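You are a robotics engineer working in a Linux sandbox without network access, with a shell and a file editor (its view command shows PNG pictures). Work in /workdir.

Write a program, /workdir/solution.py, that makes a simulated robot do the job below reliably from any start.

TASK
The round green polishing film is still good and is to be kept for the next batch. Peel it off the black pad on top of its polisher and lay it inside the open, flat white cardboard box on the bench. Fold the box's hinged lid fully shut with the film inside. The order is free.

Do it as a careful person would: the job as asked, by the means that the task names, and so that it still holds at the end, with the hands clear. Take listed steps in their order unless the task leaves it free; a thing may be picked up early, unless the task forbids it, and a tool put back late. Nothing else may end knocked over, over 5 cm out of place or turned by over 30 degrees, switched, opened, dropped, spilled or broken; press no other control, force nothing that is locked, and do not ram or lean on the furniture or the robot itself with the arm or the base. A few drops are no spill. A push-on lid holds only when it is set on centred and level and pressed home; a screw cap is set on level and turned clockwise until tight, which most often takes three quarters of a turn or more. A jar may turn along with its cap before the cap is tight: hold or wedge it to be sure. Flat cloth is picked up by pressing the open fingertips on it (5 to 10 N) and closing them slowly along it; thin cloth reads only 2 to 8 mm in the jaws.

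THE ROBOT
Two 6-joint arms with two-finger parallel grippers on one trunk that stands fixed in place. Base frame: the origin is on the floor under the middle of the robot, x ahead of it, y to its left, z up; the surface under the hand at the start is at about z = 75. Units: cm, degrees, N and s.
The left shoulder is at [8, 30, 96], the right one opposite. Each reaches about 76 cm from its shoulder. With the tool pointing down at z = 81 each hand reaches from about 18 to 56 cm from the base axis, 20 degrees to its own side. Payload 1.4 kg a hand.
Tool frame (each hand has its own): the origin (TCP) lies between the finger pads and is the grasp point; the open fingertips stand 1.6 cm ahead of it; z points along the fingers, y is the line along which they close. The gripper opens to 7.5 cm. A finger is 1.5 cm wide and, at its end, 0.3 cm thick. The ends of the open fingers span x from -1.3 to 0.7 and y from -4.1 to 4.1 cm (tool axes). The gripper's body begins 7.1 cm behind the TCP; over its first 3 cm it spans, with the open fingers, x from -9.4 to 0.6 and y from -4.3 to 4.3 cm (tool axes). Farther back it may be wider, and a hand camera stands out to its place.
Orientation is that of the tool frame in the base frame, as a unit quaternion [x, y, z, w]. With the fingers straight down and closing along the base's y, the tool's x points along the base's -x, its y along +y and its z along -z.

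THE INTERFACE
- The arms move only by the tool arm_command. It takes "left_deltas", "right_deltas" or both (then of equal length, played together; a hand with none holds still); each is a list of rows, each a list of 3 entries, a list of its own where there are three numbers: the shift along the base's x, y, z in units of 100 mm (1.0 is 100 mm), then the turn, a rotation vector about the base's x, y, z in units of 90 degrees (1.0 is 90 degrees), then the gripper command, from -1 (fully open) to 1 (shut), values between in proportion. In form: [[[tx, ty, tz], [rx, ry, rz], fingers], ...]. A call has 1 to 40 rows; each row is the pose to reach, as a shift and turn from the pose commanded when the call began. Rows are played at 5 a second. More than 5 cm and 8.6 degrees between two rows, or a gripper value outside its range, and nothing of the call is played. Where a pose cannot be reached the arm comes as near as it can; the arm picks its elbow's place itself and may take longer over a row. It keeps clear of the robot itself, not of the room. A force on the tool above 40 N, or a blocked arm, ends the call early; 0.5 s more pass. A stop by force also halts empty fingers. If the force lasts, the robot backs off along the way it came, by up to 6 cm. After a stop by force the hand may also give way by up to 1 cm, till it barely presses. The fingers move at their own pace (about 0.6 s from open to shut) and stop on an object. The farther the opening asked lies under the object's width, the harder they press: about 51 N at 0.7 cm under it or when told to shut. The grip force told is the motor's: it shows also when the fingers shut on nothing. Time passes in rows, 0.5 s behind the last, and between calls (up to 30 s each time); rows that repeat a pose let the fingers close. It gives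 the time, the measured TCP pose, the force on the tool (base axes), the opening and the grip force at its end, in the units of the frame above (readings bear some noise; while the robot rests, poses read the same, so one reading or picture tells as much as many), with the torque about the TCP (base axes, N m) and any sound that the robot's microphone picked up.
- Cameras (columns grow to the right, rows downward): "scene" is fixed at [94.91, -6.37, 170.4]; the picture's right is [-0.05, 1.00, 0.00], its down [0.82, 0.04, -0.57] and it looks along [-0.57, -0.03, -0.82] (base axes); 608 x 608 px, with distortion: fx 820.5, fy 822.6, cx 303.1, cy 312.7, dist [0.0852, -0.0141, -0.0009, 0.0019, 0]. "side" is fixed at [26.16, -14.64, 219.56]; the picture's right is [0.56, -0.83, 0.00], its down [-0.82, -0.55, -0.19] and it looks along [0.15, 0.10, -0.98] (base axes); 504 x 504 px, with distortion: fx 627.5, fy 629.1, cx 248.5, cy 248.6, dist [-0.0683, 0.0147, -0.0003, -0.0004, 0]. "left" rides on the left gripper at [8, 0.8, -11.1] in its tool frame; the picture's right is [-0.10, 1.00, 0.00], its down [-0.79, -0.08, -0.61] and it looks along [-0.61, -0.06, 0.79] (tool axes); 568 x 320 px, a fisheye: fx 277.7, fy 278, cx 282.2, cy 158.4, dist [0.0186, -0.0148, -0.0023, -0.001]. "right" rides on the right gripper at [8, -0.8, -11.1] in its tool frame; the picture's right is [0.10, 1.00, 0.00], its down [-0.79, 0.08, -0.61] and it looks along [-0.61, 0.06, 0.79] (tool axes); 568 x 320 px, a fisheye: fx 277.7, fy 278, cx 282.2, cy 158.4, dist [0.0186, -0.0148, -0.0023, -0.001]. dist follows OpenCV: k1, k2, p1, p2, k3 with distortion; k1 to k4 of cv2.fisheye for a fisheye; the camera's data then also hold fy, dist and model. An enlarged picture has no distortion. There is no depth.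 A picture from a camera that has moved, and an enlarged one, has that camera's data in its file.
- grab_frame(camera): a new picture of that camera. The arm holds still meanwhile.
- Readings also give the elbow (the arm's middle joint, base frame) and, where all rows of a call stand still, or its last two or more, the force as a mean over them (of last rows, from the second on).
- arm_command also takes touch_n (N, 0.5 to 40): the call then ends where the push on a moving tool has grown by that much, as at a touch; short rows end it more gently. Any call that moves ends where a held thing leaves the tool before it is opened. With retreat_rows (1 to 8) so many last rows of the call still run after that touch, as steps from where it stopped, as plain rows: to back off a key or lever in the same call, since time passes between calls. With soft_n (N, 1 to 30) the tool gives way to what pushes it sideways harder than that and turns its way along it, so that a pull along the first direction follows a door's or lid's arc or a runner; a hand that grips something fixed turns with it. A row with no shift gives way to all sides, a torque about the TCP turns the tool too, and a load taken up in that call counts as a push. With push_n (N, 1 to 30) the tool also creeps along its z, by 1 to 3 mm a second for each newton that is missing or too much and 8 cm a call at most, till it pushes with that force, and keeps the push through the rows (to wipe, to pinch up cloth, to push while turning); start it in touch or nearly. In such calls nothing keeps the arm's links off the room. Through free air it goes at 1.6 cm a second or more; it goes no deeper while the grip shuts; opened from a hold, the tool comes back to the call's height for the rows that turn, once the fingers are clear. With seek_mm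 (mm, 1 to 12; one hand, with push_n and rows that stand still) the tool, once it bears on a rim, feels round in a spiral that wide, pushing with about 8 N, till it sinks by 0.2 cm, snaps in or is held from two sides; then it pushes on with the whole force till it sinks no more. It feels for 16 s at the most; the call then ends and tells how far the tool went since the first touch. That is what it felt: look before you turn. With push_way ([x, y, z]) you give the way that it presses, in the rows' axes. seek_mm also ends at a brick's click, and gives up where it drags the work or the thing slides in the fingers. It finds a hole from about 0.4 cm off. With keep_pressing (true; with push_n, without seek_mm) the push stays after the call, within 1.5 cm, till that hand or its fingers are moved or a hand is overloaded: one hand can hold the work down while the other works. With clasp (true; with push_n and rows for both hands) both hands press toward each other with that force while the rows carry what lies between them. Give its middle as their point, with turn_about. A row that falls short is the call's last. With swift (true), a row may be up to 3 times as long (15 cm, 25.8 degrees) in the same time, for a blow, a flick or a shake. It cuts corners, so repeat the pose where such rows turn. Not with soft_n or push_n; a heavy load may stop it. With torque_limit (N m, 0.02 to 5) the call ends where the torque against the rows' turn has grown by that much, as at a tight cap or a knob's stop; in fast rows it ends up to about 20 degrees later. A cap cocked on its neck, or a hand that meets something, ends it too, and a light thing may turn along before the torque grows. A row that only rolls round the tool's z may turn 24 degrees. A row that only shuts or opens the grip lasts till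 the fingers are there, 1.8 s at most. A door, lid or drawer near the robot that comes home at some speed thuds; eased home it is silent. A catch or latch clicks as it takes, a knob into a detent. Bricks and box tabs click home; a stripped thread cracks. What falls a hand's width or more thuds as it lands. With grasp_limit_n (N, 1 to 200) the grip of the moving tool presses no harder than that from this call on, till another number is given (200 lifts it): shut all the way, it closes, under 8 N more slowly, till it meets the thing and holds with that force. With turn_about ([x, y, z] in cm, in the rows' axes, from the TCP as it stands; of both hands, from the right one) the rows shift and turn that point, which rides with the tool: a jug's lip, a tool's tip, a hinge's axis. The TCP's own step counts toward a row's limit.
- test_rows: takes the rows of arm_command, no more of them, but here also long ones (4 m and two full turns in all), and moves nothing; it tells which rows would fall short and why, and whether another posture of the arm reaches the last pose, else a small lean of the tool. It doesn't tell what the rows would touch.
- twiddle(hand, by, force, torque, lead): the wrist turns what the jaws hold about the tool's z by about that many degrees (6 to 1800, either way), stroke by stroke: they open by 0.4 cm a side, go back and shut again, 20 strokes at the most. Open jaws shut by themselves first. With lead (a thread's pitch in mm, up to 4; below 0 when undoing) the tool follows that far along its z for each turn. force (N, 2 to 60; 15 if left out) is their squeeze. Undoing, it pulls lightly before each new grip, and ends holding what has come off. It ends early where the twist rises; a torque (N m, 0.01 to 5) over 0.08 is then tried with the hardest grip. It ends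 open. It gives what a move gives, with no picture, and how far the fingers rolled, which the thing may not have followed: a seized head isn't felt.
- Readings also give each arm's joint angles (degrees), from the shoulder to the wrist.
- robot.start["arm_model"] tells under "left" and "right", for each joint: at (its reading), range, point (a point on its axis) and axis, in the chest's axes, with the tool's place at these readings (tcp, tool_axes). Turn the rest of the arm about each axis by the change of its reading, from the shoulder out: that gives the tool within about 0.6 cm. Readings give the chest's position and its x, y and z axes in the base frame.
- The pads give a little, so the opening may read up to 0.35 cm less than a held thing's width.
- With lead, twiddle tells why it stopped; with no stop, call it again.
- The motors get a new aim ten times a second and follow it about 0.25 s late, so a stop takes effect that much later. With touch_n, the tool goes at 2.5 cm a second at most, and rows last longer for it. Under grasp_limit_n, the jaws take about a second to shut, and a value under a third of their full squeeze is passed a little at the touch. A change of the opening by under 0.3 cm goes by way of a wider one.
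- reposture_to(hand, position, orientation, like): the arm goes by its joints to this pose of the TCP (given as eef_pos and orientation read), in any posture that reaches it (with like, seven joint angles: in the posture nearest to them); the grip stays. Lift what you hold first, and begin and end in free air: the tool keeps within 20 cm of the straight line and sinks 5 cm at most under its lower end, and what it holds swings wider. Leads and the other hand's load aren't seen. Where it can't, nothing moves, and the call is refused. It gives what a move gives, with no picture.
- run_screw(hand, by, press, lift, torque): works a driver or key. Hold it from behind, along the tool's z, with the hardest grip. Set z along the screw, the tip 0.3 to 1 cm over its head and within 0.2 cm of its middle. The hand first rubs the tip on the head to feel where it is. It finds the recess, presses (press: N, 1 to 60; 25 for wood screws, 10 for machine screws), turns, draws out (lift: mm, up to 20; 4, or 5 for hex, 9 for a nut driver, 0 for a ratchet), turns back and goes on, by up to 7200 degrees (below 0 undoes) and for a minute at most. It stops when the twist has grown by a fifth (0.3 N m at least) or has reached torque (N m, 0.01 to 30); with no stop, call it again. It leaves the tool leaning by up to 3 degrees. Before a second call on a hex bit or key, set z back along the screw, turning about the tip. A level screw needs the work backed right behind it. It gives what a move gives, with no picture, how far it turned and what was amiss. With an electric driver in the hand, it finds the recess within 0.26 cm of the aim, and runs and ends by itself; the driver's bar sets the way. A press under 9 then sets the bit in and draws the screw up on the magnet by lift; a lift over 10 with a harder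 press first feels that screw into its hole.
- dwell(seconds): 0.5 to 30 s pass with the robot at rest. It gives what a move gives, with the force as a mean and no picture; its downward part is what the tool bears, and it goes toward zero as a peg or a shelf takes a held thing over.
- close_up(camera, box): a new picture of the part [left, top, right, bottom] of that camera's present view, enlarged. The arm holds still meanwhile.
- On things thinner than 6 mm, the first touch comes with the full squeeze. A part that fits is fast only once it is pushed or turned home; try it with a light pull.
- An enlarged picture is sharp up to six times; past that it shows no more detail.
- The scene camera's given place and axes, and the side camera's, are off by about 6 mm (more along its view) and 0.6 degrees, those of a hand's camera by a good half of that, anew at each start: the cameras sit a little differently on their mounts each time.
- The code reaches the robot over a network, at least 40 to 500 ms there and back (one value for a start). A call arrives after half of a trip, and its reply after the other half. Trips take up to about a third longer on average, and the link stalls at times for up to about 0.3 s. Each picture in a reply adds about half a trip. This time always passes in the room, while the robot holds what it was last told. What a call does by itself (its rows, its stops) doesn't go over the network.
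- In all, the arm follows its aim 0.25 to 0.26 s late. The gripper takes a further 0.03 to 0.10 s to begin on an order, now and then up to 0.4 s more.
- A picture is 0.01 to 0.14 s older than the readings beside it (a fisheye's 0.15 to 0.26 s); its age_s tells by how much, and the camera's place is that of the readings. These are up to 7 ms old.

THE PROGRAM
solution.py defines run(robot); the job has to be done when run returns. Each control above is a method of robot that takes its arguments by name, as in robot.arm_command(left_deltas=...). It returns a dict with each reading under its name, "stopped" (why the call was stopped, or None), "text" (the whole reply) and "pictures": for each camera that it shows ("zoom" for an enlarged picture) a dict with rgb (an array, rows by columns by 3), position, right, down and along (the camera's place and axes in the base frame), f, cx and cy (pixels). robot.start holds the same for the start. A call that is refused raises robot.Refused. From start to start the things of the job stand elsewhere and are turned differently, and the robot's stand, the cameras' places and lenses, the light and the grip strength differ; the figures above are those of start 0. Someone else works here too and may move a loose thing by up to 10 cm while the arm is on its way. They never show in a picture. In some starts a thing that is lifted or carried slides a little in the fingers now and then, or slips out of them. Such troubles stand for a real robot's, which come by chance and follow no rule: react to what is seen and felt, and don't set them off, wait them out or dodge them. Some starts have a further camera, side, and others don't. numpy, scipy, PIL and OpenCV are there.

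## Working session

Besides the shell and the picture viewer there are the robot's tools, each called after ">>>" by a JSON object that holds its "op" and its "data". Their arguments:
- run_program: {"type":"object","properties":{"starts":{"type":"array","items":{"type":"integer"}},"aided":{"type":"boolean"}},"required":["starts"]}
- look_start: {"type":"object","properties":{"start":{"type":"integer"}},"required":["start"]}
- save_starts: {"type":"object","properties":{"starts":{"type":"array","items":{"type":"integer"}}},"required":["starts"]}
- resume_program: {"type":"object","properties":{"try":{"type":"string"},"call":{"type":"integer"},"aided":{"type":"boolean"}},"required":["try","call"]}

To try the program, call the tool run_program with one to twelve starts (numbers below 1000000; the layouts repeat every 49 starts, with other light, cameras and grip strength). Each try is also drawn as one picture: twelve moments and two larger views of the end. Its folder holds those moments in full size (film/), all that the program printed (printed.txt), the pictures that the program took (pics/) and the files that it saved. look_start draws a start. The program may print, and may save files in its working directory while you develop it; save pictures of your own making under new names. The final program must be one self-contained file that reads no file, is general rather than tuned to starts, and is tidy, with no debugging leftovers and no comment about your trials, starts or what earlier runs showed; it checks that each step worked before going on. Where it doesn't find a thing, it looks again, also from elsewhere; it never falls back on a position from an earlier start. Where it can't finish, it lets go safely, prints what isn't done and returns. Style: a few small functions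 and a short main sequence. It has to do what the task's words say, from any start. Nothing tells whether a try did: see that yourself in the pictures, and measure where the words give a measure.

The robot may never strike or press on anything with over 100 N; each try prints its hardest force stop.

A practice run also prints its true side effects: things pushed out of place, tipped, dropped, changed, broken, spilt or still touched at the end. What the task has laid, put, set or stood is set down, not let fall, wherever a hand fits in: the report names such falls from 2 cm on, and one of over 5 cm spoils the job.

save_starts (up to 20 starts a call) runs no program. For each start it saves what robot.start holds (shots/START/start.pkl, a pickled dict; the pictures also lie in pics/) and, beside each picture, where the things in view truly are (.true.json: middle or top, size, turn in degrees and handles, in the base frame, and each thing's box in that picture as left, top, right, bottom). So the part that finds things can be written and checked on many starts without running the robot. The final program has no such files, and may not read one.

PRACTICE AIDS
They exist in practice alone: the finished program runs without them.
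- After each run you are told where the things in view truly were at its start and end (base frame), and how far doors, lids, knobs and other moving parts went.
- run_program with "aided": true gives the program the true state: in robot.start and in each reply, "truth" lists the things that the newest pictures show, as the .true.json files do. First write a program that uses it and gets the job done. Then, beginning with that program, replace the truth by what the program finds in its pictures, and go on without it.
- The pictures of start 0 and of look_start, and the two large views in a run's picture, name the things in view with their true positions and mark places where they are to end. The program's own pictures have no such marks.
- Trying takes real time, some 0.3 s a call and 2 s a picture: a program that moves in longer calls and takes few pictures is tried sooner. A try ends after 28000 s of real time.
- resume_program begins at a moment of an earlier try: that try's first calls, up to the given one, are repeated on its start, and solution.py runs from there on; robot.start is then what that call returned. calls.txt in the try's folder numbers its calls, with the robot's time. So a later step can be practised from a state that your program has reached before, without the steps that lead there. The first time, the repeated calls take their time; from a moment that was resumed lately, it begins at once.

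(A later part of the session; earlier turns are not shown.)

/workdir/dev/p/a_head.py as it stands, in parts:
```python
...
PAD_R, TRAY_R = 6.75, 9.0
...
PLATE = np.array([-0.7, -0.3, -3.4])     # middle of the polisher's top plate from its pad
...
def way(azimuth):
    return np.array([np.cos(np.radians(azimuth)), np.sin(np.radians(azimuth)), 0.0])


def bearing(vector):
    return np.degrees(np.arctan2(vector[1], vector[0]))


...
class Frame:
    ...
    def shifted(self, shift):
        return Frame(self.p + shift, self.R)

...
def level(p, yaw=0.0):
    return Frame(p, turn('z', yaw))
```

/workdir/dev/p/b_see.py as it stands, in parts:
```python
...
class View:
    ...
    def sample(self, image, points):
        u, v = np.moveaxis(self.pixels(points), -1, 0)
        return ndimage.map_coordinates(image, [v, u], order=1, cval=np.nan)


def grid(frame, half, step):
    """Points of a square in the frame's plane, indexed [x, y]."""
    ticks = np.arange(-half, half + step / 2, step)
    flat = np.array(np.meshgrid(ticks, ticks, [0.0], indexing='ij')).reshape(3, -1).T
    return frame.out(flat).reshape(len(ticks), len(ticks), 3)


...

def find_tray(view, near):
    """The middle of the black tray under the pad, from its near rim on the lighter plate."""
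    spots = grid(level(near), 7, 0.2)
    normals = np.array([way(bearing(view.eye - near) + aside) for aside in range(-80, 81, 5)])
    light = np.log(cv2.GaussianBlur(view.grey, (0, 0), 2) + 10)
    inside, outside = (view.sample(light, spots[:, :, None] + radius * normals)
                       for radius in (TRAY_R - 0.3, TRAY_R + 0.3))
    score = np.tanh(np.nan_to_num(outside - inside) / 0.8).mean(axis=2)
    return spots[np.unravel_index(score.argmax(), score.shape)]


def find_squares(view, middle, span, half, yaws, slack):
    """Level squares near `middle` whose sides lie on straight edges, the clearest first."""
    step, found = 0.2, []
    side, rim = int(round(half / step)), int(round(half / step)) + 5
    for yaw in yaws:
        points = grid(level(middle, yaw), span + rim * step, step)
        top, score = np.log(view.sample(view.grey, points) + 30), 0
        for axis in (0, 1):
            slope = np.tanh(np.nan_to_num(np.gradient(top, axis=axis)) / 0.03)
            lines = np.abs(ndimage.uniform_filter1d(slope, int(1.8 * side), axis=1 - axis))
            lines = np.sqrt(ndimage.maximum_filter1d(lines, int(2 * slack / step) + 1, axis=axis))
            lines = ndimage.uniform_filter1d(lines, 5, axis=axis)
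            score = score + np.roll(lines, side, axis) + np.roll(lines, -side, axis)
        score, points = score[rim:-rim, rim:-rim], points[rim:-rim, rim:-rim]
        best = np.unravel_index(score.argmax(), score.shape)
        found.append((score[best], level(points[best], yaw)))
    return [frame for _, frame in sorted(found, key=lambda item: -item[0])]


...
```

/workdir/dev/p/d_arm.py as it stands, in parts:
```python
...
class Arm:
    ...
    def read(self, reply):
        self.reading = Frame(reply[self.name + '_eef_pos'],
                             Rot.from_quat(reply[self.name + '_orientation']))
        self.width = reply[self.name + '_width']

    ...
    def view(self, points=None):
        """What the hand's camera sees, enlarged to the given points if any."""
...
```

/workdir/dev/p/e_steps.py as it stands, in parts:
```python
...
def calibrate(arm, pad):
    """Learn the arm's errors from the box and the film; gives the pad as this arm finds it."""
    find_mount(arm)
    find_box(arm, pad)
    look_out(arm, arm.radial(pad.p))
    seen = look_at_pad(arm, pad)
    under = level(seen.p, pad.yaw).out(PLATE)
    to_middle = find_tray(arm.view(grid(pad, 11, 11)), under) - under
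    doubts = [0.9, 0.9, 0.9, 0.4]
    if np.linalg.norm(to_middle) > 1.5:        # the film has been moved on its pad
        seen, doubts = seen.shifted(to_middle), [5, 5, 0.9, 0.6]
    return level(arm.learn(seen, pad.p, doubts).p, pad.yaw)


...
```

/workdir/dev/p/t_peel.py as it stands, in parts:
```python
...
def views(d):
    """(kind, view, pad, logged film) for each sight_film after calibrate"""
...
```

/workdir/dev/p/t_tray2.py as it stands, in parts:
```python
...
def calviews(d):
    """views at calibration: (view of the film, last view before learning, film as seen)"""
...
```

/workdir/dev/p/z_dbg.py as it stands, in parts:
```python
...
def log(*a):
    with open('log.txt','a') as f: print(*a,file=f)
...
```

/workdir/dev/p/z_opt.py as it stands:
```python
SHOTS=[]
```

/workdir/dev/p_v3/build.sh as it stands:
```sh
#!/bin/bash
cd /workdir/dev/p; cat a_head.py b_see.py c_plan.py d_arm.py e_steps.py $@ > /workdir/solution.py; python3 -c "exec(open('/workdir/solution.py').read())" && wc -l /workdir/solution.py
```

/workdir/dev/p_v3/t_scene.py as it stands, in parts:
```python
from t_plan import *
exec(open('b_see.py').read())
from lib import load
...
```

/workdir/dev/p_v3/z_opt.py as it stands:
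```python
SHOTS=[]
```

View /tmp/m.png

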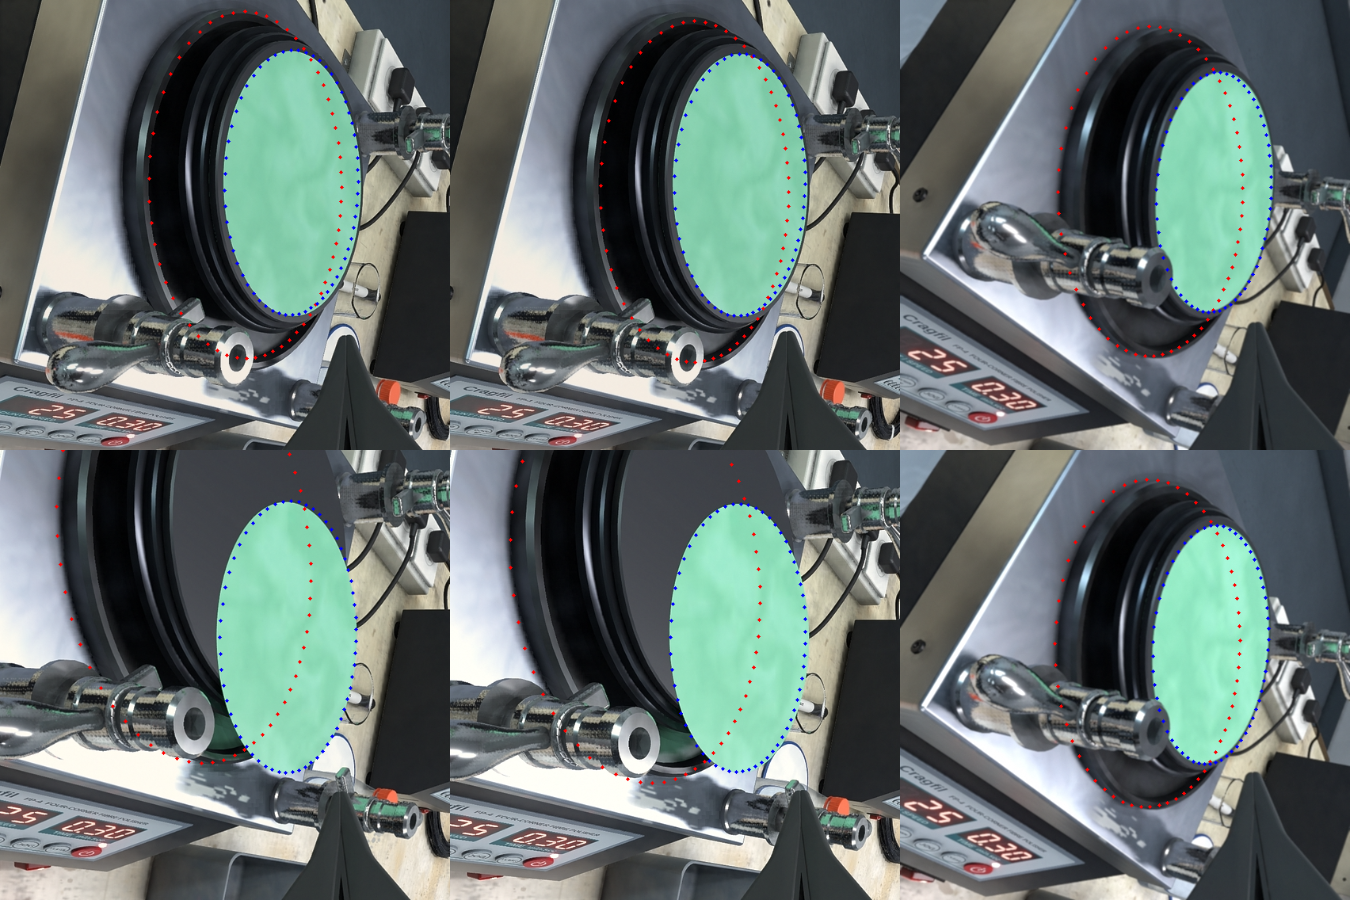

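```bash
cd /workdir/dev/p; cat > t_tray3.py <<'E'
from t_tray2 import *
from multiprocessing import Pool
D=[d for d in sorted(glob.glob('/workdir/runs/03[128]_*')+glob.glob('/workdir/runs/04[056]_*')) if d[-12:]!='032_start104']
def tr(view,near,outs,ins,arc,th,blur):
    spots=grid(level(near),7,.2); normals=np.array([way(bearing(view.eye-near)+a) for a in range(-arc,arc+1,5)])
    light=np.log((cv2.GaussianBlur(view.grey,(0,0),blur) if blur else view.grey)+10)
    S=lambda rs:[view.sample(light,spots[:,:,None]+(9+r)*normals) for r in rs]
    score=np.tanh(np.nan_to_num(np.min(S(outs),0)-np.max(S(ins),0))/th).mean(2); b=np.unravel_index(score.argmax(),score.shape)
    far=np.linalg.norm(spots-spots[b],axis=2)>1.5
    return spots[b],score[b],score[far].max()
PARS=eval(sys.argv[1])
def one(d):
    out=[]; t=open(d+'/log.txt').read(); rng=np.random.default_rng(int(d.split('start')[1]))
    C=calviews(d); items=[(0,C[0][1],C[0][2],C[0][2])]
    if len(C)>1 and '171' not in d and '164' not in d: pass
    if '/04_' in d or int(d.split('/')[-1][:3])<=40:
        V=[x for x in views(d) if x[0]=='look_at_pad']; items.append((1,V[-1][5],V[-1][2].shifted(way(rng.uniform(0,360))*4),V[-1][2]))
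    elif len(C)>1: items.append((2,C[1][1],C[1][2],C[0][2]))
    for kind,raw,near,pad in items:
        out.append((kind,d[-12:],[(lambda r:[np.linalg.norm((r[0]-pad.out(PLATE))[:2]),r[1],r[2]])(tr(raw,near.out(PLATE),*p)) for p in PARS]))
    return out
if __name__=='__main__':
    R=sum(Pool(2).map(one,D),[])
    for k,par in enumerate(PARS):
        print(par)
        for j in (0,1,2):
            r=np.array([x[2][k] for x in R if x[0]==j]); N=[x[1] for x in R if x[0]==j]; print('  ',j,'err med %.2f'%np.median(r[:,0]),np.sort(r[:,0])[-4:],N[r[:,0].argmax()],'score',np.sort(r[:,1])[:2],'margin',np.sort(r[:,1]-r[:,2])[[0,1,len(r)//2]])
E
time python3 t_tray3.py "[((.3,),(-.3,),80,.8,.7),((.3,.9,1.5),(-.3,),80,.8,.7),((.3,.8,1.3),(-.3,-1.8),80,.8,.7),((.3,.9,1.5),(-.3,),80,.4,0),((.3,.9,1.5),(-.3,),100,.8,0)]"
```

```text
((0.3,), (-0.3,), 80, 0.8, 0.7)
   0 err med 0.20 [1.61 1.61 1.65 1.65] 038_start114 score [0.5  0.51] margin [0.   0.02 0.14]
   1 err med 0.28 [0.57 0.59 0.64 3.1 ] 038_start114 score [0.27 0.29] margin [0.   0.01 0.31]
   2 err med 0.33 [0.36 0.36 0.49 0.65] 045_start171 score [0.36 0.4 ] margin [0.02 0.04 0.09]
((0.3, 0.9, 1.5), (-0.3,), 80, 0.8, 0.7)
   0 err med 0.20 [0.45 0.57 1.65 1.65] 038_start114 score [0.38 0.39] margin [0.01 0.02 0.28]
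   1 err med 0.28 [0.59 0.64 0.76 3.1 ] 040_start114 score [0.25 0.27] margin [0.02 0.03 0.3 ]
   2 err med 0.38 [0.44 0.49 0.52 0.67] 045_start171 score [0.31 0.32] margin [0.06 0.08 0.27]
((0.3, 0.8, 1.3), (-0.3, -1.8), 80, 0.8, 0.7)
   0 err med 0.20 [0.28 0.4  0.45 0.45] 032_start127 score [0.31 0.34] margin [0.08 0.09 0.34]
   1 err med 0.47 [ 2.07  2.28  9.88 10.39] 038_start134 score [-0.03  0.02] margin [0.   0.   0.22]
   2 err med 0.27 [0.36 0.44 0.67 0.69] 046_start177 score [0.28 0.28] margin [0.04 0.08 0.26]
((0.3, 0.9, 1.5), (-0.3,), 80, 0.4, 0)
   0 err med 0.20 [0.45 0.57 0.63 0.72] 032_start127 score [0.44 0.44] margin [0.02 0.03 0.23]
   1 err med 0.35 [0.76 0.78 2.28 3.1 ] 040_start114 score [0.34 0.34] margin [0.01 0.04 0.31]
   2 err med 0.38 [0.44 0.49 0.67 0.7 ] 046_start175 score [0.4  0.41] margin [0.05 0.08 0.24]
((0.3, 0.9, 1.5), (-0.3,), 100, 0.8, 0)
   0 err med 0.20 [0.57 1.46 1.65 1.71] 038_start114 score [0.3  0.32] margin [0.04 0.06 0.25]
   1 err med 0.34 [2.46 3.01 3.09 3.1 ] 038_start114 score [0.18 0.19] margin [0.   0.03 0.28]
   2 err med 0.33 [0.44 0.49 0.52 0.67] 045_start171 score [0.27 0.3 ] margin [0.04 0.1  0.26]
real	0m51.910s
user	1m11.362s
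sys	0m20.886s
```

```bash
cd /workdir/dev/p; python3 - <<'E'
s=open('t_tray3.py').read()
s=s.replace("light=np.log((cv2.GaussianBlur(view.grey,(0,0),blur) if blur else view.grey)+10)","light=np.log(np.where(view.green>blur,np.nan,view.grey)+10)").replace("np.max(S(ins),0)","np.fmax(*S(ins))")
open('t_tray3.py','w').write(s)
E
time python3 t_tray3.py "[((.3,.8,1.3),(-.3,-1.8),80,.8,20),((.3,.8,1.3),(-.3,-1.8),80,.4,20),((.3,.8,1.3),(-.3,-1.8),90,.6,30),((.3,1.2),(-.3,-1.8),80,.6,20),((.3,.8,1.3),(-.3,-2.2),80,.6,20)]"
```

```text
((0.3, 0.8, 1.3), (-0.3, -1.8), 80, 0.8, 20)
   0 err med 0.20 [0.45 0.45 0.45 0.45] 032_start127 score [0.32 0.33] margin [0.09 0.1  0.34]
   1 err med 0.35 [2.48 2.94 3.04 3.49] 038_start113 score [0.13 0.14] margin [0.01 0.01 0.12]
   2 err med 0.21 [0.25 0.44 0.67 0.69] 046_start177 score [0.28 0.29] margin [0.05 0.09 0.28]
((0.3, 0.8, 1.3), (-0.3, -1.8), 80, 0.4, 20)
   0 err med 0.28 [0.45 0.45 0.63 1.61] 040_start122 score [0.35 0.35] margin [0.   0.05 0.32]
   1 err med 0.47 [2.88 2.94 3.04 3.3 ] 038_start113 score [0.18 0.18] margin [0.   0.01 0.12]
   2 err med 0.24 [0.29 0.44 0.46 0.67] 045_start171 score [0.33 0.35] margin [0.07 0.11 0.31]
((0.3, 0.8, 1.3), (-0.3, -1.8), 90, 0.6, 30)
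   0 err med 0.20 [0.45 0.45 0.45 0.57] 038_start137 score [0.28 0.29] margin [0.05 0.06 0.33]
   1 err med 0.32 [0.79 0.95 3.01 3.01] 038_start114 score [0.21 0.25] margin [0.   0.   0.27]
   2 err med 0.32 [0.44 0.52 0.67 0.69] 046_start177 score [0.26 0.28] margin [0.05 0.1  0.31]
((0.3, 1.2), (-0.3, -1.8), 80, 0.6, 20)
   0 err med 0.28 [0.45 0.45 0.45 0.63] 032_start127 score [0.37 0.4 ] margin [0.05 0.06 0.28]
   1 err med 0.38 [2.48 2.62 3.04 3.49] 038_start113 score [0.17 0.19] margin [0.   0.01 0.15]
   2 err med 0.30 [0.44 0.49 0.52 0.65] 045_start171 score [0.32 0.33] margin [0.06 0.09 0.26]
((0.3, 0.8, 1.3), (-0.3, -2.2), 80, 0.6, 20)
   0 err med 0.20 [0.45 0.45 0.45 0.63] 032_start127 score [0.32 0.41] margin [0.11 0.15 0.34]
   1 err med 0.42 [2.2  2.48 2.69 3.24] 038_start113 score [0.16 0.19] margin [0.   0.   0.13]
   2 err med 0.27 [0.36 0.44 0.69 0.85] 045_start171 score [0.28 0.3 ] margin [0.04 0.05 0.33]
real	1m37.925s
user	2m17.119s
sys	0m34.189s
```

```bash
cd /workdir/dev/p; python3 - <<'E'
s=open('b_see.py').read()
a=s.index('def find_tray'); b=s.index('def find_squares')
s=s[:a]+'''def find_tray(view, expected):
    """The middle of the black tray under the pad, from its near rim on the lighter plate."""
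    spots = grid(level(expected), 7, 0.2)
    normals = np.array([way(bearing(view.eye - expected) + aside) for aside in range(-85, 86, 5)])
    light = np.log(np.where(view.green < 35, view.grey, np.nan) + 10)
    rings = [view.sample(light, spots[:, :, None] + (TRAY_R + off) * normals)
             for off in (-2.2, -0.3, 0.3, 0.8, 1.3)]
    step = np.nan_to_num(np.min(rings[2:], axis=0) - np.fmax(*rings[:2]))
    score = np.tanh(step / 0.6).mean(axis=2) + 0.08 * (np.linalg.norm(spots - expected, axis=2) < 1)
    return spots[np.unravel_index(score.argmax(), score.shape)]


'''+s[b:]
open('b_see.py','w').write(s)
s=open('e_steps.py').read()
s=s.replace("find_tray(arm.view(grid(pad, 11, 11)), under)","find_tray(arm.view(), under)")
open('e_steps.py','w').write(s)
s=open('t_tray3.py').read()
s=s.replace("PARS=eval","def tr(view,near): return find_tray(view,near),0,0\nPARS=eval")
open('t_tray4.py','w').write(s)
E
python3 t_tray4.py "[()]"
```

```text
()
   0 err med 0.20 [0.4  0.45 0.45 0.45] 032_start127 score [0. 0.] margin [0. 0. 0.]
   1 err med 0.32 [0.79 2.92 3.09 3.1 ] 038_start114 score [0. 0.] margin [0. 0. 0.]
   2 err med 0.27 [0.36 0.44 0.67 0.69] 046_start177 score [0. 0.] margin [0. 0. 0.]
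```

```bash
cd /workdir/dev/p; ./build.sh z_dbg.py z_opt.py x_moved.py
```

```text
1035 /workdir/solution.py
```

>>> {"op": "run_program", "data": {"starts": [171,212,181]}}

```text
start 171: the program ran to its end; ended at 432 s after 189 calls; force stops 0; side effects: none; picture: runs/047_start171/film.png
truly, at the start (base frame, cm): polishing film middle [76.9, 17.6, 101.9]; lapping film box middle [53.5, -1.3, 75.7], turned -167.0 degrees; film box lid middle [55.9, -12.1, 82.3], turned to 125.0 degrees (shut 0.0, open 125.0); bottle cap middle [52.8, 19.8, 90.2], turned -25.0 degrees; water bottle middle [52.8, 19.8, 82.8], turned -25.0 degrees; masking tape roll middle [47.4, 29.5, 76.0], turned -15.0 degrees; rubber polishing pad middle [60.2, 38.5, 81.5], turned -48.0 degrees; rubber polishing pad middle [60.5, 38.1, 81.5], turned -48.0 degrees; rubber polishing pad middle [60.9, 37.7, 81.5], turned -48.0 degrees; rubber polishing pad middle [61.3, 37.3, 81.5], turned -48.0 degrees; rubber polishing pad middle [61.7, 36.9, 81.5], turned -48.0 degrees; start key middle [34.8, 36.4, 87.0], slid to -0.0 (shut 0.0, open 0.1); mains switch middle [35.4, 33.1, 78.5], turned to 12.0 degrees (shut -12.0, open 12.0); clear plastic tub middle [63.6, 34.6, 78.7], turned -48.0 degrees; clear key middle [33.2, 38.0, 87.0], slid to -0.0 (shut 0.0, open 0.1); clear plastic bag middle [67.5, 30.6, 82.4]
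truly, at the end (base frame, cm): polishing film middle [53.9, -1.5, 75.6]; lapping film box middle [53.5, -1.2, 75.7], turned -167.0 degrees; film box lid middle [53.4, -1.2, 76.5], turned to -0.0 degrees (shut 0.0, open 125.0); front right clamp lever middle [40.5, 36.9, 104.3], turned to 112.0 degrees (shut 0.0, open 115.0); front left clamp lever middle [28.3, 49.6, 104.3], turned to 115.0 degrees (shut 0.0, open 115.0); jog key middle [31.6, 39.6, 87.0], slid to -0.0 (shut 0.0, open 0.1); clear key middle [33.2, 38.0, 87.0], slid to -0.0 (shut 0.0, open 0.1); down key middle [30.1, 41.2, 87.0], slid to -0.0 (shut 0.0, open 0.1); start key middle [34.8, 36.4, 87.0], slid to -0.0 (shut 0.0, open 0.1); up key middle [28.5, 42.8, 87.0], slid to -0.0 (shut 0.0, open 0.1); polishing film middle [41.9, 51.7, 101.9]; rubber polishing pad middle [41.9, 51.7, 101.6], turned -45.0 degrees; platen middle [41.9, 51.7, 100.8], turned to 0.0 degrees (shut 0.0, open 360.0); mains switch middle [35.4, 33.1, 78.5], turned to 12.0 degrees (shut -12.0, open 12.0); short-tailed cable coil middle [17.7, 28.0, 76.1], turned -45.0 degrees; first fibre polisher middle [39.9, 49.2, 91.2], turned -45.0 degrees
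truly, parts that move: film box lid turns from 0 (shut) to 125 (open) degrees: 125 at the start, -0 to 125 on the way, -0 at the end; start key slides from 0 (shut) to 1 (open) mm: -0 at the start, -0 to -0 on the way, -0 at the end; mains switch turns from -12 (shut) to 12 (open) degrees: 12 at the start, 12 to 12 on the way, 12 at the end; clear key slides from 0 (shut) to 1 (open) mm: -0 at the start, -0 to -0 on the way, -0 at the end; front right clamp lever turns from 0 (shut) to 115 (open) degrees: 112 at the start, 0 to 112 on the way, 112 at the end; jog key slides from 0 (shut) to 1 (open) mm: -0 at the start, -0 to -0 on the way, -0 at the end; down key slides from 0 (shut) to 1 (open) mm: -0 at the start, -0 to -0 on the way, -0 at the end; up key slides from 0 (shut) to 1 (open) mm: -0 at the start, -0 to -0 on the way, -0 at the end
Done: the film lies in the box and the lid is shut.

start 212: the program ran to its end; ended at 404 s after 194 calls; force stops 0; side effects: none; picture: runs/047_start212/film.png
truly, at the start (base frame, cm): polishing film middle [76.9, 24.6, 101.9]; lapping film box middle [54.0, 3.7, 75.7], turned 141.0 degrees; film box lid middle [47.0, -4.9, 82.3], turned to 125.0 degrees (shut 0.0, open 125.0); bottle cap middle [52.8, 26.9, 90.2], turned -25.0 degrees; start key middle [34.8, 43.5, 87.0], slid to -0.0 (shut 0.0, open 0.1); mains switch middle [35.4, 40.2, 78.5], turned to 12.0 degrees (shut -12.0, open 12.0); water bottle middle [52.8, 26.9, 82.8], turned -25.0 degrees; masking tape roll middle [47.4, 36.6, 76.0], turned -15.0 degrees; clear key middle [33.2, 45.1, 87.0], slid to -0.0 (shut 0.0, open 0.1); jog key middle [31.6, 46.7, 87.0], slid to -0.0 (shut 0.0, open 0.1); down key middle [30.1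, 48.3, 87.0], slid to -0.0 (shut 0.0, open 0.1); front right clamp lever middle [40.5, 43.9, 104.3], turned to 112.0 degrees (shut 0.0, open 115.0); mode key middle [61.8, 17.5, 87.0], slid to -0.0 (shut 0.0, open 0.1); short-tailed cable coil middle [17.7, 35.1, 76.1], turned -45.0 degrees; rubber polishing pad middle [60.2, 45.6, 81.5], turned -48.0 degrees; rubber polishing pad middle [60.5, 45.2, 81.5], turned -48.0 degrees
truly, at the end (base frame, cm): polishing film middle [54.4, 3.8, 75.4]; lapping film box middle [54.0, 3.7, 75.7], turned 141.0 degrees; film box lid middle [54.1, 3.8, 76.5], turned to -0.0 degrees (shut 0.0, open 125.0); front right clamp lever middle [40.5, 43.9, 104.3], turned to 112.0 degrees (shut 0.0, open 115.0); start key middle [34.8, 43.5, 87.0], slid to -0.0 (shut 0.0, open 0.1); clear key middle [33.2, 45.1, 87.0], slid to -0.0 (shut 0.0, open 0.1); jog key middle [31.6, 46.7, 87.0], slid to -0.0 (shut 0.0, open 0.1); front left clamp lever middle [28.3, 56.7, 104.3], turned to 115.0 degrees (shut 0.0, open 115.0); short-tailed cable coil middle [17.7, 35.1, 76.1], turned -45.0 degrees; mains switch middle [35.4, 40.2, 78.5], turned to 12.0 degrees (shut -12.0, open 12.0); bottle cap middle [52.8, 26.9, 90.2], turned -25.0 degrees; polishing film middle [41.9, 58.8, 101.9]; rubber polishing pad middle [41.9, 58.8, 101.6], turned -45.0 degrees; platen middle [41.9, 58.8, 100.8], turned to 0.0 degrees (shut 0.0, open 360.0); start key middle [69.6, 9.5, 87.0], slid to -0.0 (shut 0.0, open 0.1); clear key middle [68.0, 11.1, 87.0], slid to -0.0 (shut 0.0, open 0.1)
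truly, parts that move: film box lid turns from 0 (shut) to 125 (open) degrees: 125 at the start, -0 to 125 on the way, -0 at the end; start key slides from 0 (shut) to 1 (open) mm: -0 at the start, -0 to -0 on the way, -0 at the end; mains switch turns from -12 (shut) to 12 (open) degrees: 12 at the start, 12 to 12 on the way, 12 at the end; clear key slides from 0 (shut) to 1 (open) mm: -0 at the start, -0 to -0 on the way, -0 at the end; jog key slides from 0 (shut) to 1 (open) mm: -0 at the start, -0 to -0 on the way, -0 at the end; down key slides from 0 (shut) to 1 (open) mm: -0 at the start, -0 to -0 on the way, -0 at the end; front right clamp lever turns from 0 (shut) to 115 (open) degrees: 112 at the start, 0 to 112 on the way, 112 at the end; mode key slides from 0 (shut) to 1 (open) mm: -0 at the start, -0 to -0 on the way, -0 at the end
Done: the film lies in the box and the lid is shut.

start 181: the program ran to its end; ended at 338 s after 132 calls; force stops 0; side effects: none; picture: runs/047_start181/film.png
truly, at the start (base frame, cm): polishing film middle [71.8, -6.9, 101.9]; lapping film box middle [43.7, -5.2, 75.7], turned 0.0 degrees; film box lid middle [43.6, 5.9, 82.3], turned to 125.0 degrees (shut 0.0, open 125.0); start key middle [55.4, 36.2, 87.0], slid to -0.0 (shut 0.0, open 0.1); waste water tub middle [51.0, -38.5, 80.0], turned -90.0 degrees; mains switch middle [53.4, 33.4, 78.5], turned to 12.0 degrees (shut -12.0, open 12.0); short-tailed cable coil middle [37.4, 42.3, 76.1], turned -90.0 degrees; clear key middle [55.4, 38.4, 87.0], slid to -0.0 (shut 0.0, open 0.1); jog key middle [55.4, 40.6, 87.0], slid to -0.0 (shut 0.0, open 0.1); down key middle [55.4, 42.9, 87.0], slid to -0.0 (shut 0.0, open 0.1);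 up key middle [55.4, 45.1, 87.0], slid to -0.0 (shut 0.0, open 0.1); mains switch middle [53.9, -15.2, 78.5], turned to 12.0 degrees (shut -12.0, open 12.0); mode key middle [55.4, 47.4, 87.0], slid to -0.0 (shut 0.0, open 0.1); start key middle [55.9, -12.5, 87.0], slid to -0.0 (shut 0.0, open 0.1); masking tape roll middle [59.4, 22.3, 76.0], turned -60.0 degrees; bottle cap middle [56.3, 11.7, 90.2], turned -70.0 degrees
truly, at the end (base frame, cm): polishing film middle [44.1, -5.0, 75.4]; lapping film box middle [43.8, -5.4, 75.7], turned 0.0 degrees; film box lid middle [43.8, -5.5, 76.5], turned to -0.0 degrees (shut 0.0, open 125.0); front left clamp lever middle [61.4, 3.6, 104.3], turned to 0.0 degrees (shut 0.0, open 115.0); bottle cap middle [56.3, 11.7, 90.2], turned -70.0 degrees; mode key middle [56.1, -1.3, 87.0], slid to -0.0 (shut 0.0, open 0.1); up key middle [56.0, -3.5, 87.0], slid to -0.0 (shut 0.0, open 0.1); down key middle [56.0, -5.8, 87.0], slid to -0.0 (shut 0.0, open 0.1); jog key middle [56.0, -8.0, 87.0], slid to -0.0 (shut 0.0, open 0.1); water bottle middle [56.3, 11.7, 82.8], turned -70.0 degrees; clear key middle [55.9, -10.3, 87.0], slid to -0.0 (shut 0.0, open 0.1); start key middle [55.9, -12.5, 87.0], slid to -0.0 (shut 0.0, open 0.1); front right clamp lever middle [61.9, -17.9, 104.3], turned to 0.0 degrees (shut 0.0, open 115.0); front right clamp lever middle [59.7, 32.4, 104.3], turned to 112.0 degrees (shut 0.0, open 115.0); rubber polishing pad middle [71.8, -6.9, 101.6], turned -90.0 degrees; platen middle [71.8, -6.9, 100.8], turned to -0.0 degrees (shut 0.0, open 360.0)
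truly, parts that move: film box lid turns from 0 (shut) to 125 (open) degrees: 125 at the start, -0 to 125 on the way, -0 at the end; start key slides from 0 (shut) to 1 (open) mm: -0 at the start, -0 to -0 on the way, -0 at the end; mains switch turns from -12 (shut) to 12 (open) degrees: 12 at the start, 12 to 12 on the way, 12 at the end; clear key slides from 0 (shut) to 1 (open) mm: -0 at the start, -0 to -0 on the way, -0 at the end; jog key slides from 0 (shut) to 1 (open) mm: -0 at the start, -0 to -0 on the way, -0 at the end; down key slides from 0 (shut) to 1 (open) mm: -0 at the start, -0 to -0 on the way, -0 at the end; up key slides from 0 (shut) to 1 (open) mm: -0 at the start, -0 to -0 on the way, -0 at the end; mains switch turns from -12 (shut) to 12 (open) degrees: 12 at the start, 12 to 12 on the way, 12 at the end
Done: the film lies in the box and the lid is shut.
```

```bash
cd /workdir/dev/p; ls -la; cat build.sh; python3 /workdir/dev/sum.py 047; ls /workdir/runs | tail -30
```

```text
total 296
drwxr-xr-x 2 agent agent  4096 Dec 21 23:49 .
drwxr-xr-x 5 agent agent  4096 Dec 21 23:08 ..
-rw-r--r-- 1 agent agent  2909 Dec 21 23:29 a_head.py
-rw-r--r-- 1 agent agent  9839 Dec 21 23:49 b_see.py
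-rwxr-xr-x 1 agent agent   196 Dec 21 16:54 build.sh
-rw-r--r-- 1 agent agent  4850 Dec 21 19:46 c_plan.py
-rw-r--r-- 1 agent agent  5658 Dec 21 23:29 d_arm.py
-rw-r--r-- 1 agent agent 16984 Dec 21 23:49 e_steps.py
-rw-r--r-- 1 agent agent   768 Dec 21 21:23 m_f2.py
-rw-r--r-- 1 agent agent   394 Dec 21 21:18 m_new.py
-rw-r--r-- 1 agent agent   329 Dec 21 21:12 m_old.py
-rwxr-xr-x 1 agent agent   646 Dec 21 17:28 res.sh
-rw-r--r-- 1 agent agent  1536 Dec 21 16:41 t_box.py
-rw-r--r-- 1 agent agent  1106 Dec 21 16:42 t_box2.py
-rw-r--r-- 1 agent agent  1792 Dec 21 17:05 t_cal.py
-rw-r--r-- 1 agent agent  1526 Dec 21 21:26 t_false.py
-rw-r--r-- 1 agent agent  1551 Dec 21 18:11 t_fold.py
-rw-r--r-- 1 agent agent  1217 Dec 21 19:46 t_fold2.py
-rw-r--r-- 1 agent agent  1141 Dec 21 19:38 t_fold3.py
-rw-r--r-- 1 agent agent  1082 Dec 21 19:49 t_fold4.py
-rw-r--r-- 1 agent agent  2430 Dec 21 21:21 t_glare.py
-rw-r--r-- 1 agent agent  2671 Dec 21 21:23 t_glare2.py
-rw-r--r-- 1 agent agent  1649 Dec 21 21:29 t_inbox.py
-rw-r--r-- 1 agent agent  1297 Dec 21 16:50 t_lid.py
-rw-r--r-- 1 agent agent  1035 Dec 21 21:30 t_look.py
-rw-r--r-- 1 agent agent  1234 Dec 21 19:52 t_off.py
-rw-r--r-- 1 agent agent  1456 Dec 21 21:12 t_pad.py
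-rw-r--r-- 1 agent agent  2700 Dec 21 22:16 t_peel.py
-rw-r--r-- 1 agent agent   865 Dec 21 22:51 t_peel2.py
-rw-r--r-- 1 agent agent   794 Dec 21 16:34 t_place.py
-rw-r--r-- 1 agent agent  1261 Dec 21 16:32 t_plan.py
-rw-r--r-- 1 agent agent  1042 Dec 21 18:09 t_plan2.py
-rw-r--r-- 1 agent agent  1162 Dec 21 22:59 t_plate.py
-rw-r--r-- 1 agent agent   888 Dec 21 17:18 t_prof.py
-rw-r--r-- 1 agent agent   653 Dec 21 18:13 t_rest.py
-rw-r--r-- 1 agent agent   843 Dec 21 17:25 t_ring.py
-rw-r--r-- 1 agent agent   602 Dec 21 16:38 t_scene.py
-rw-r--r-- 1 agent agent   557 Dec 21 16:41 t_scene2.py
-rw-r--r-- 1 agent agent  1523 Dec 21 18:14 t_shut.py
-rw-r--r-- 1 agent agent  2516 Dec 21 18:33 t_sight.py
-rw-r--r-- 1 agent agent  2096 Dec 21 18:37 t_sight2.py
-rw-r--r-- 1 agent agent  4247 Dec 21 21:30 t_sim.py
-rw-r--r-- 1 agent agent  1600 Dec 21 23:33 t_stroke.py
-rw-r--r-- 1 agent agent  1643 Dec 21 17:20 t_tip.py
-rw-r--r-- 1 agent agent  1344 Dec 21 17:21 t_tip2.py
-rw-r--r-- 1 agent agent  1173 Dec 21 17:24 t_tip3.py
-rw-r--r-- 1 agent agent  2439 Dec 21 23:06 t_tray.py
-rw-r--r-- 1 agent agent  1827 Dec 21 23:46 t_tray2.py
-rw-r--r-- 1 agent agent  1777 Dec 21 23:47 t_tray3.py
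-rw-r--r-- 1 agent agent  1828 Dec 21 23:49 t_tray4.py
-rw-r--r-- 1 agent agent   864 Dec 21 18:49 t_wd.py
-rw-r--r-- 1 agent agent  2603 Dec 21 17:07 t_x.py
-rw-r--r-- 1 agent agent  2029 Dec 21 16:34 x_data.py
-rw-r--r-- 1 agent agent   106 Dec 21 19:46 x_f2.py
-rw-r--r-- 1 agent agent   745 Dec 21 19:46 x_f3.py
-rw-r--r-- 1 agent agent  1668 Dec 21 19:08 x_fold.py
-rw-r--r-- 1 agent agent   254 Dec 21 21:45 x_lay.py
-rw-r--r-- 1 agent agent  1800 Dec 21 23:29 x_moved.py
-rw-r--r-- 1 agent agent   219 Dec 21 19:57 x_nudge.py
-rw-r--r-- 1 agent agent   846 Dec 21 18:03 x_osc.py
-rw-r--r-- 1 agent agent  1165 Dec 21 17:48 x_stroke.py
-rw-r--r-- 1 agent agent  5758 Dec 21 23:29 z_dbg.py
-rw-r--r-- 1 agent agent     9 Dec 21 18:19 z_opt.py
-rw-r--r-- 1 agent agent  1924 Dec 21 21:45 z_res.py
#!/bin/bash
cd /workdir/dev/p; cat a_head.py b_see.py c_plan.py d_arm.py e_steps.py $@ > /workdir/solution.py; python3 -c "exec(open('/workdir/solution.py').read())" && wc -l /workdir/solution.py
047_start171 lr Done: the film lies in the box and the lid is shut. | sights 11 boxclear 0.57 9 off ['[0.47 0.4  0.  ]', '[0.27 0.39 0.  ]'] lid [('[-0.2 -0. ]', '0.75')] cl (-1.0, '_run') plans ['2.7/1.4/t72', '3.4/2.5/t72', '3.5/2.7/t72', '3.4/2.7/t72', '3.6/1.6/t66', '4.0/3.2/t30', '4.5/3.7/t25'] box []  
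047_start181 rl Done: the film lies in the box and the lid is shut. | sights 7 boxclear 0.59 9 off ['[ 0.36 -0.33  0.  ]', '[ 0.32 -0.32  0.  ]'] lid [('[-0.6 -0.6]', '0.75')] cl (1.2, '_run') plans ['4.9/2.8/t72', '7.9/2.1/t72', '9.3/2.9/t30', '3.8/3.6/t25'] box []  
047_start212 lr Done: the film lies in the box and the lid is shut. | sights 9 boxclear 0.51 15 off ['[-0.3   0.18  0.  ]', '[-0.32  0.16  0.  ]'] lid [('[-0.7  0.5]', '0.69')] cl (1.2, 'peel_film') plans ['3.1/3.2/t82', '2.6/2.9/t82', '4.1/2.1/t66', '6.0/2.5/t40', '3.8/3.3/t35'] box []  
039_start114
040_start108
040_start111
040_start114
040_start115
040_start117
040_start120
040_start121
040_start122
040_start142
040_start144
040_start145
040_start163
041_start122
042_start122
043_start122
044_start122
045_start164
045_start166
045_start169
045_start171
045_start172
045_start175
046_start171
046_start175
046_start177
046_start193
047_start171
047_start181
047_start212
```

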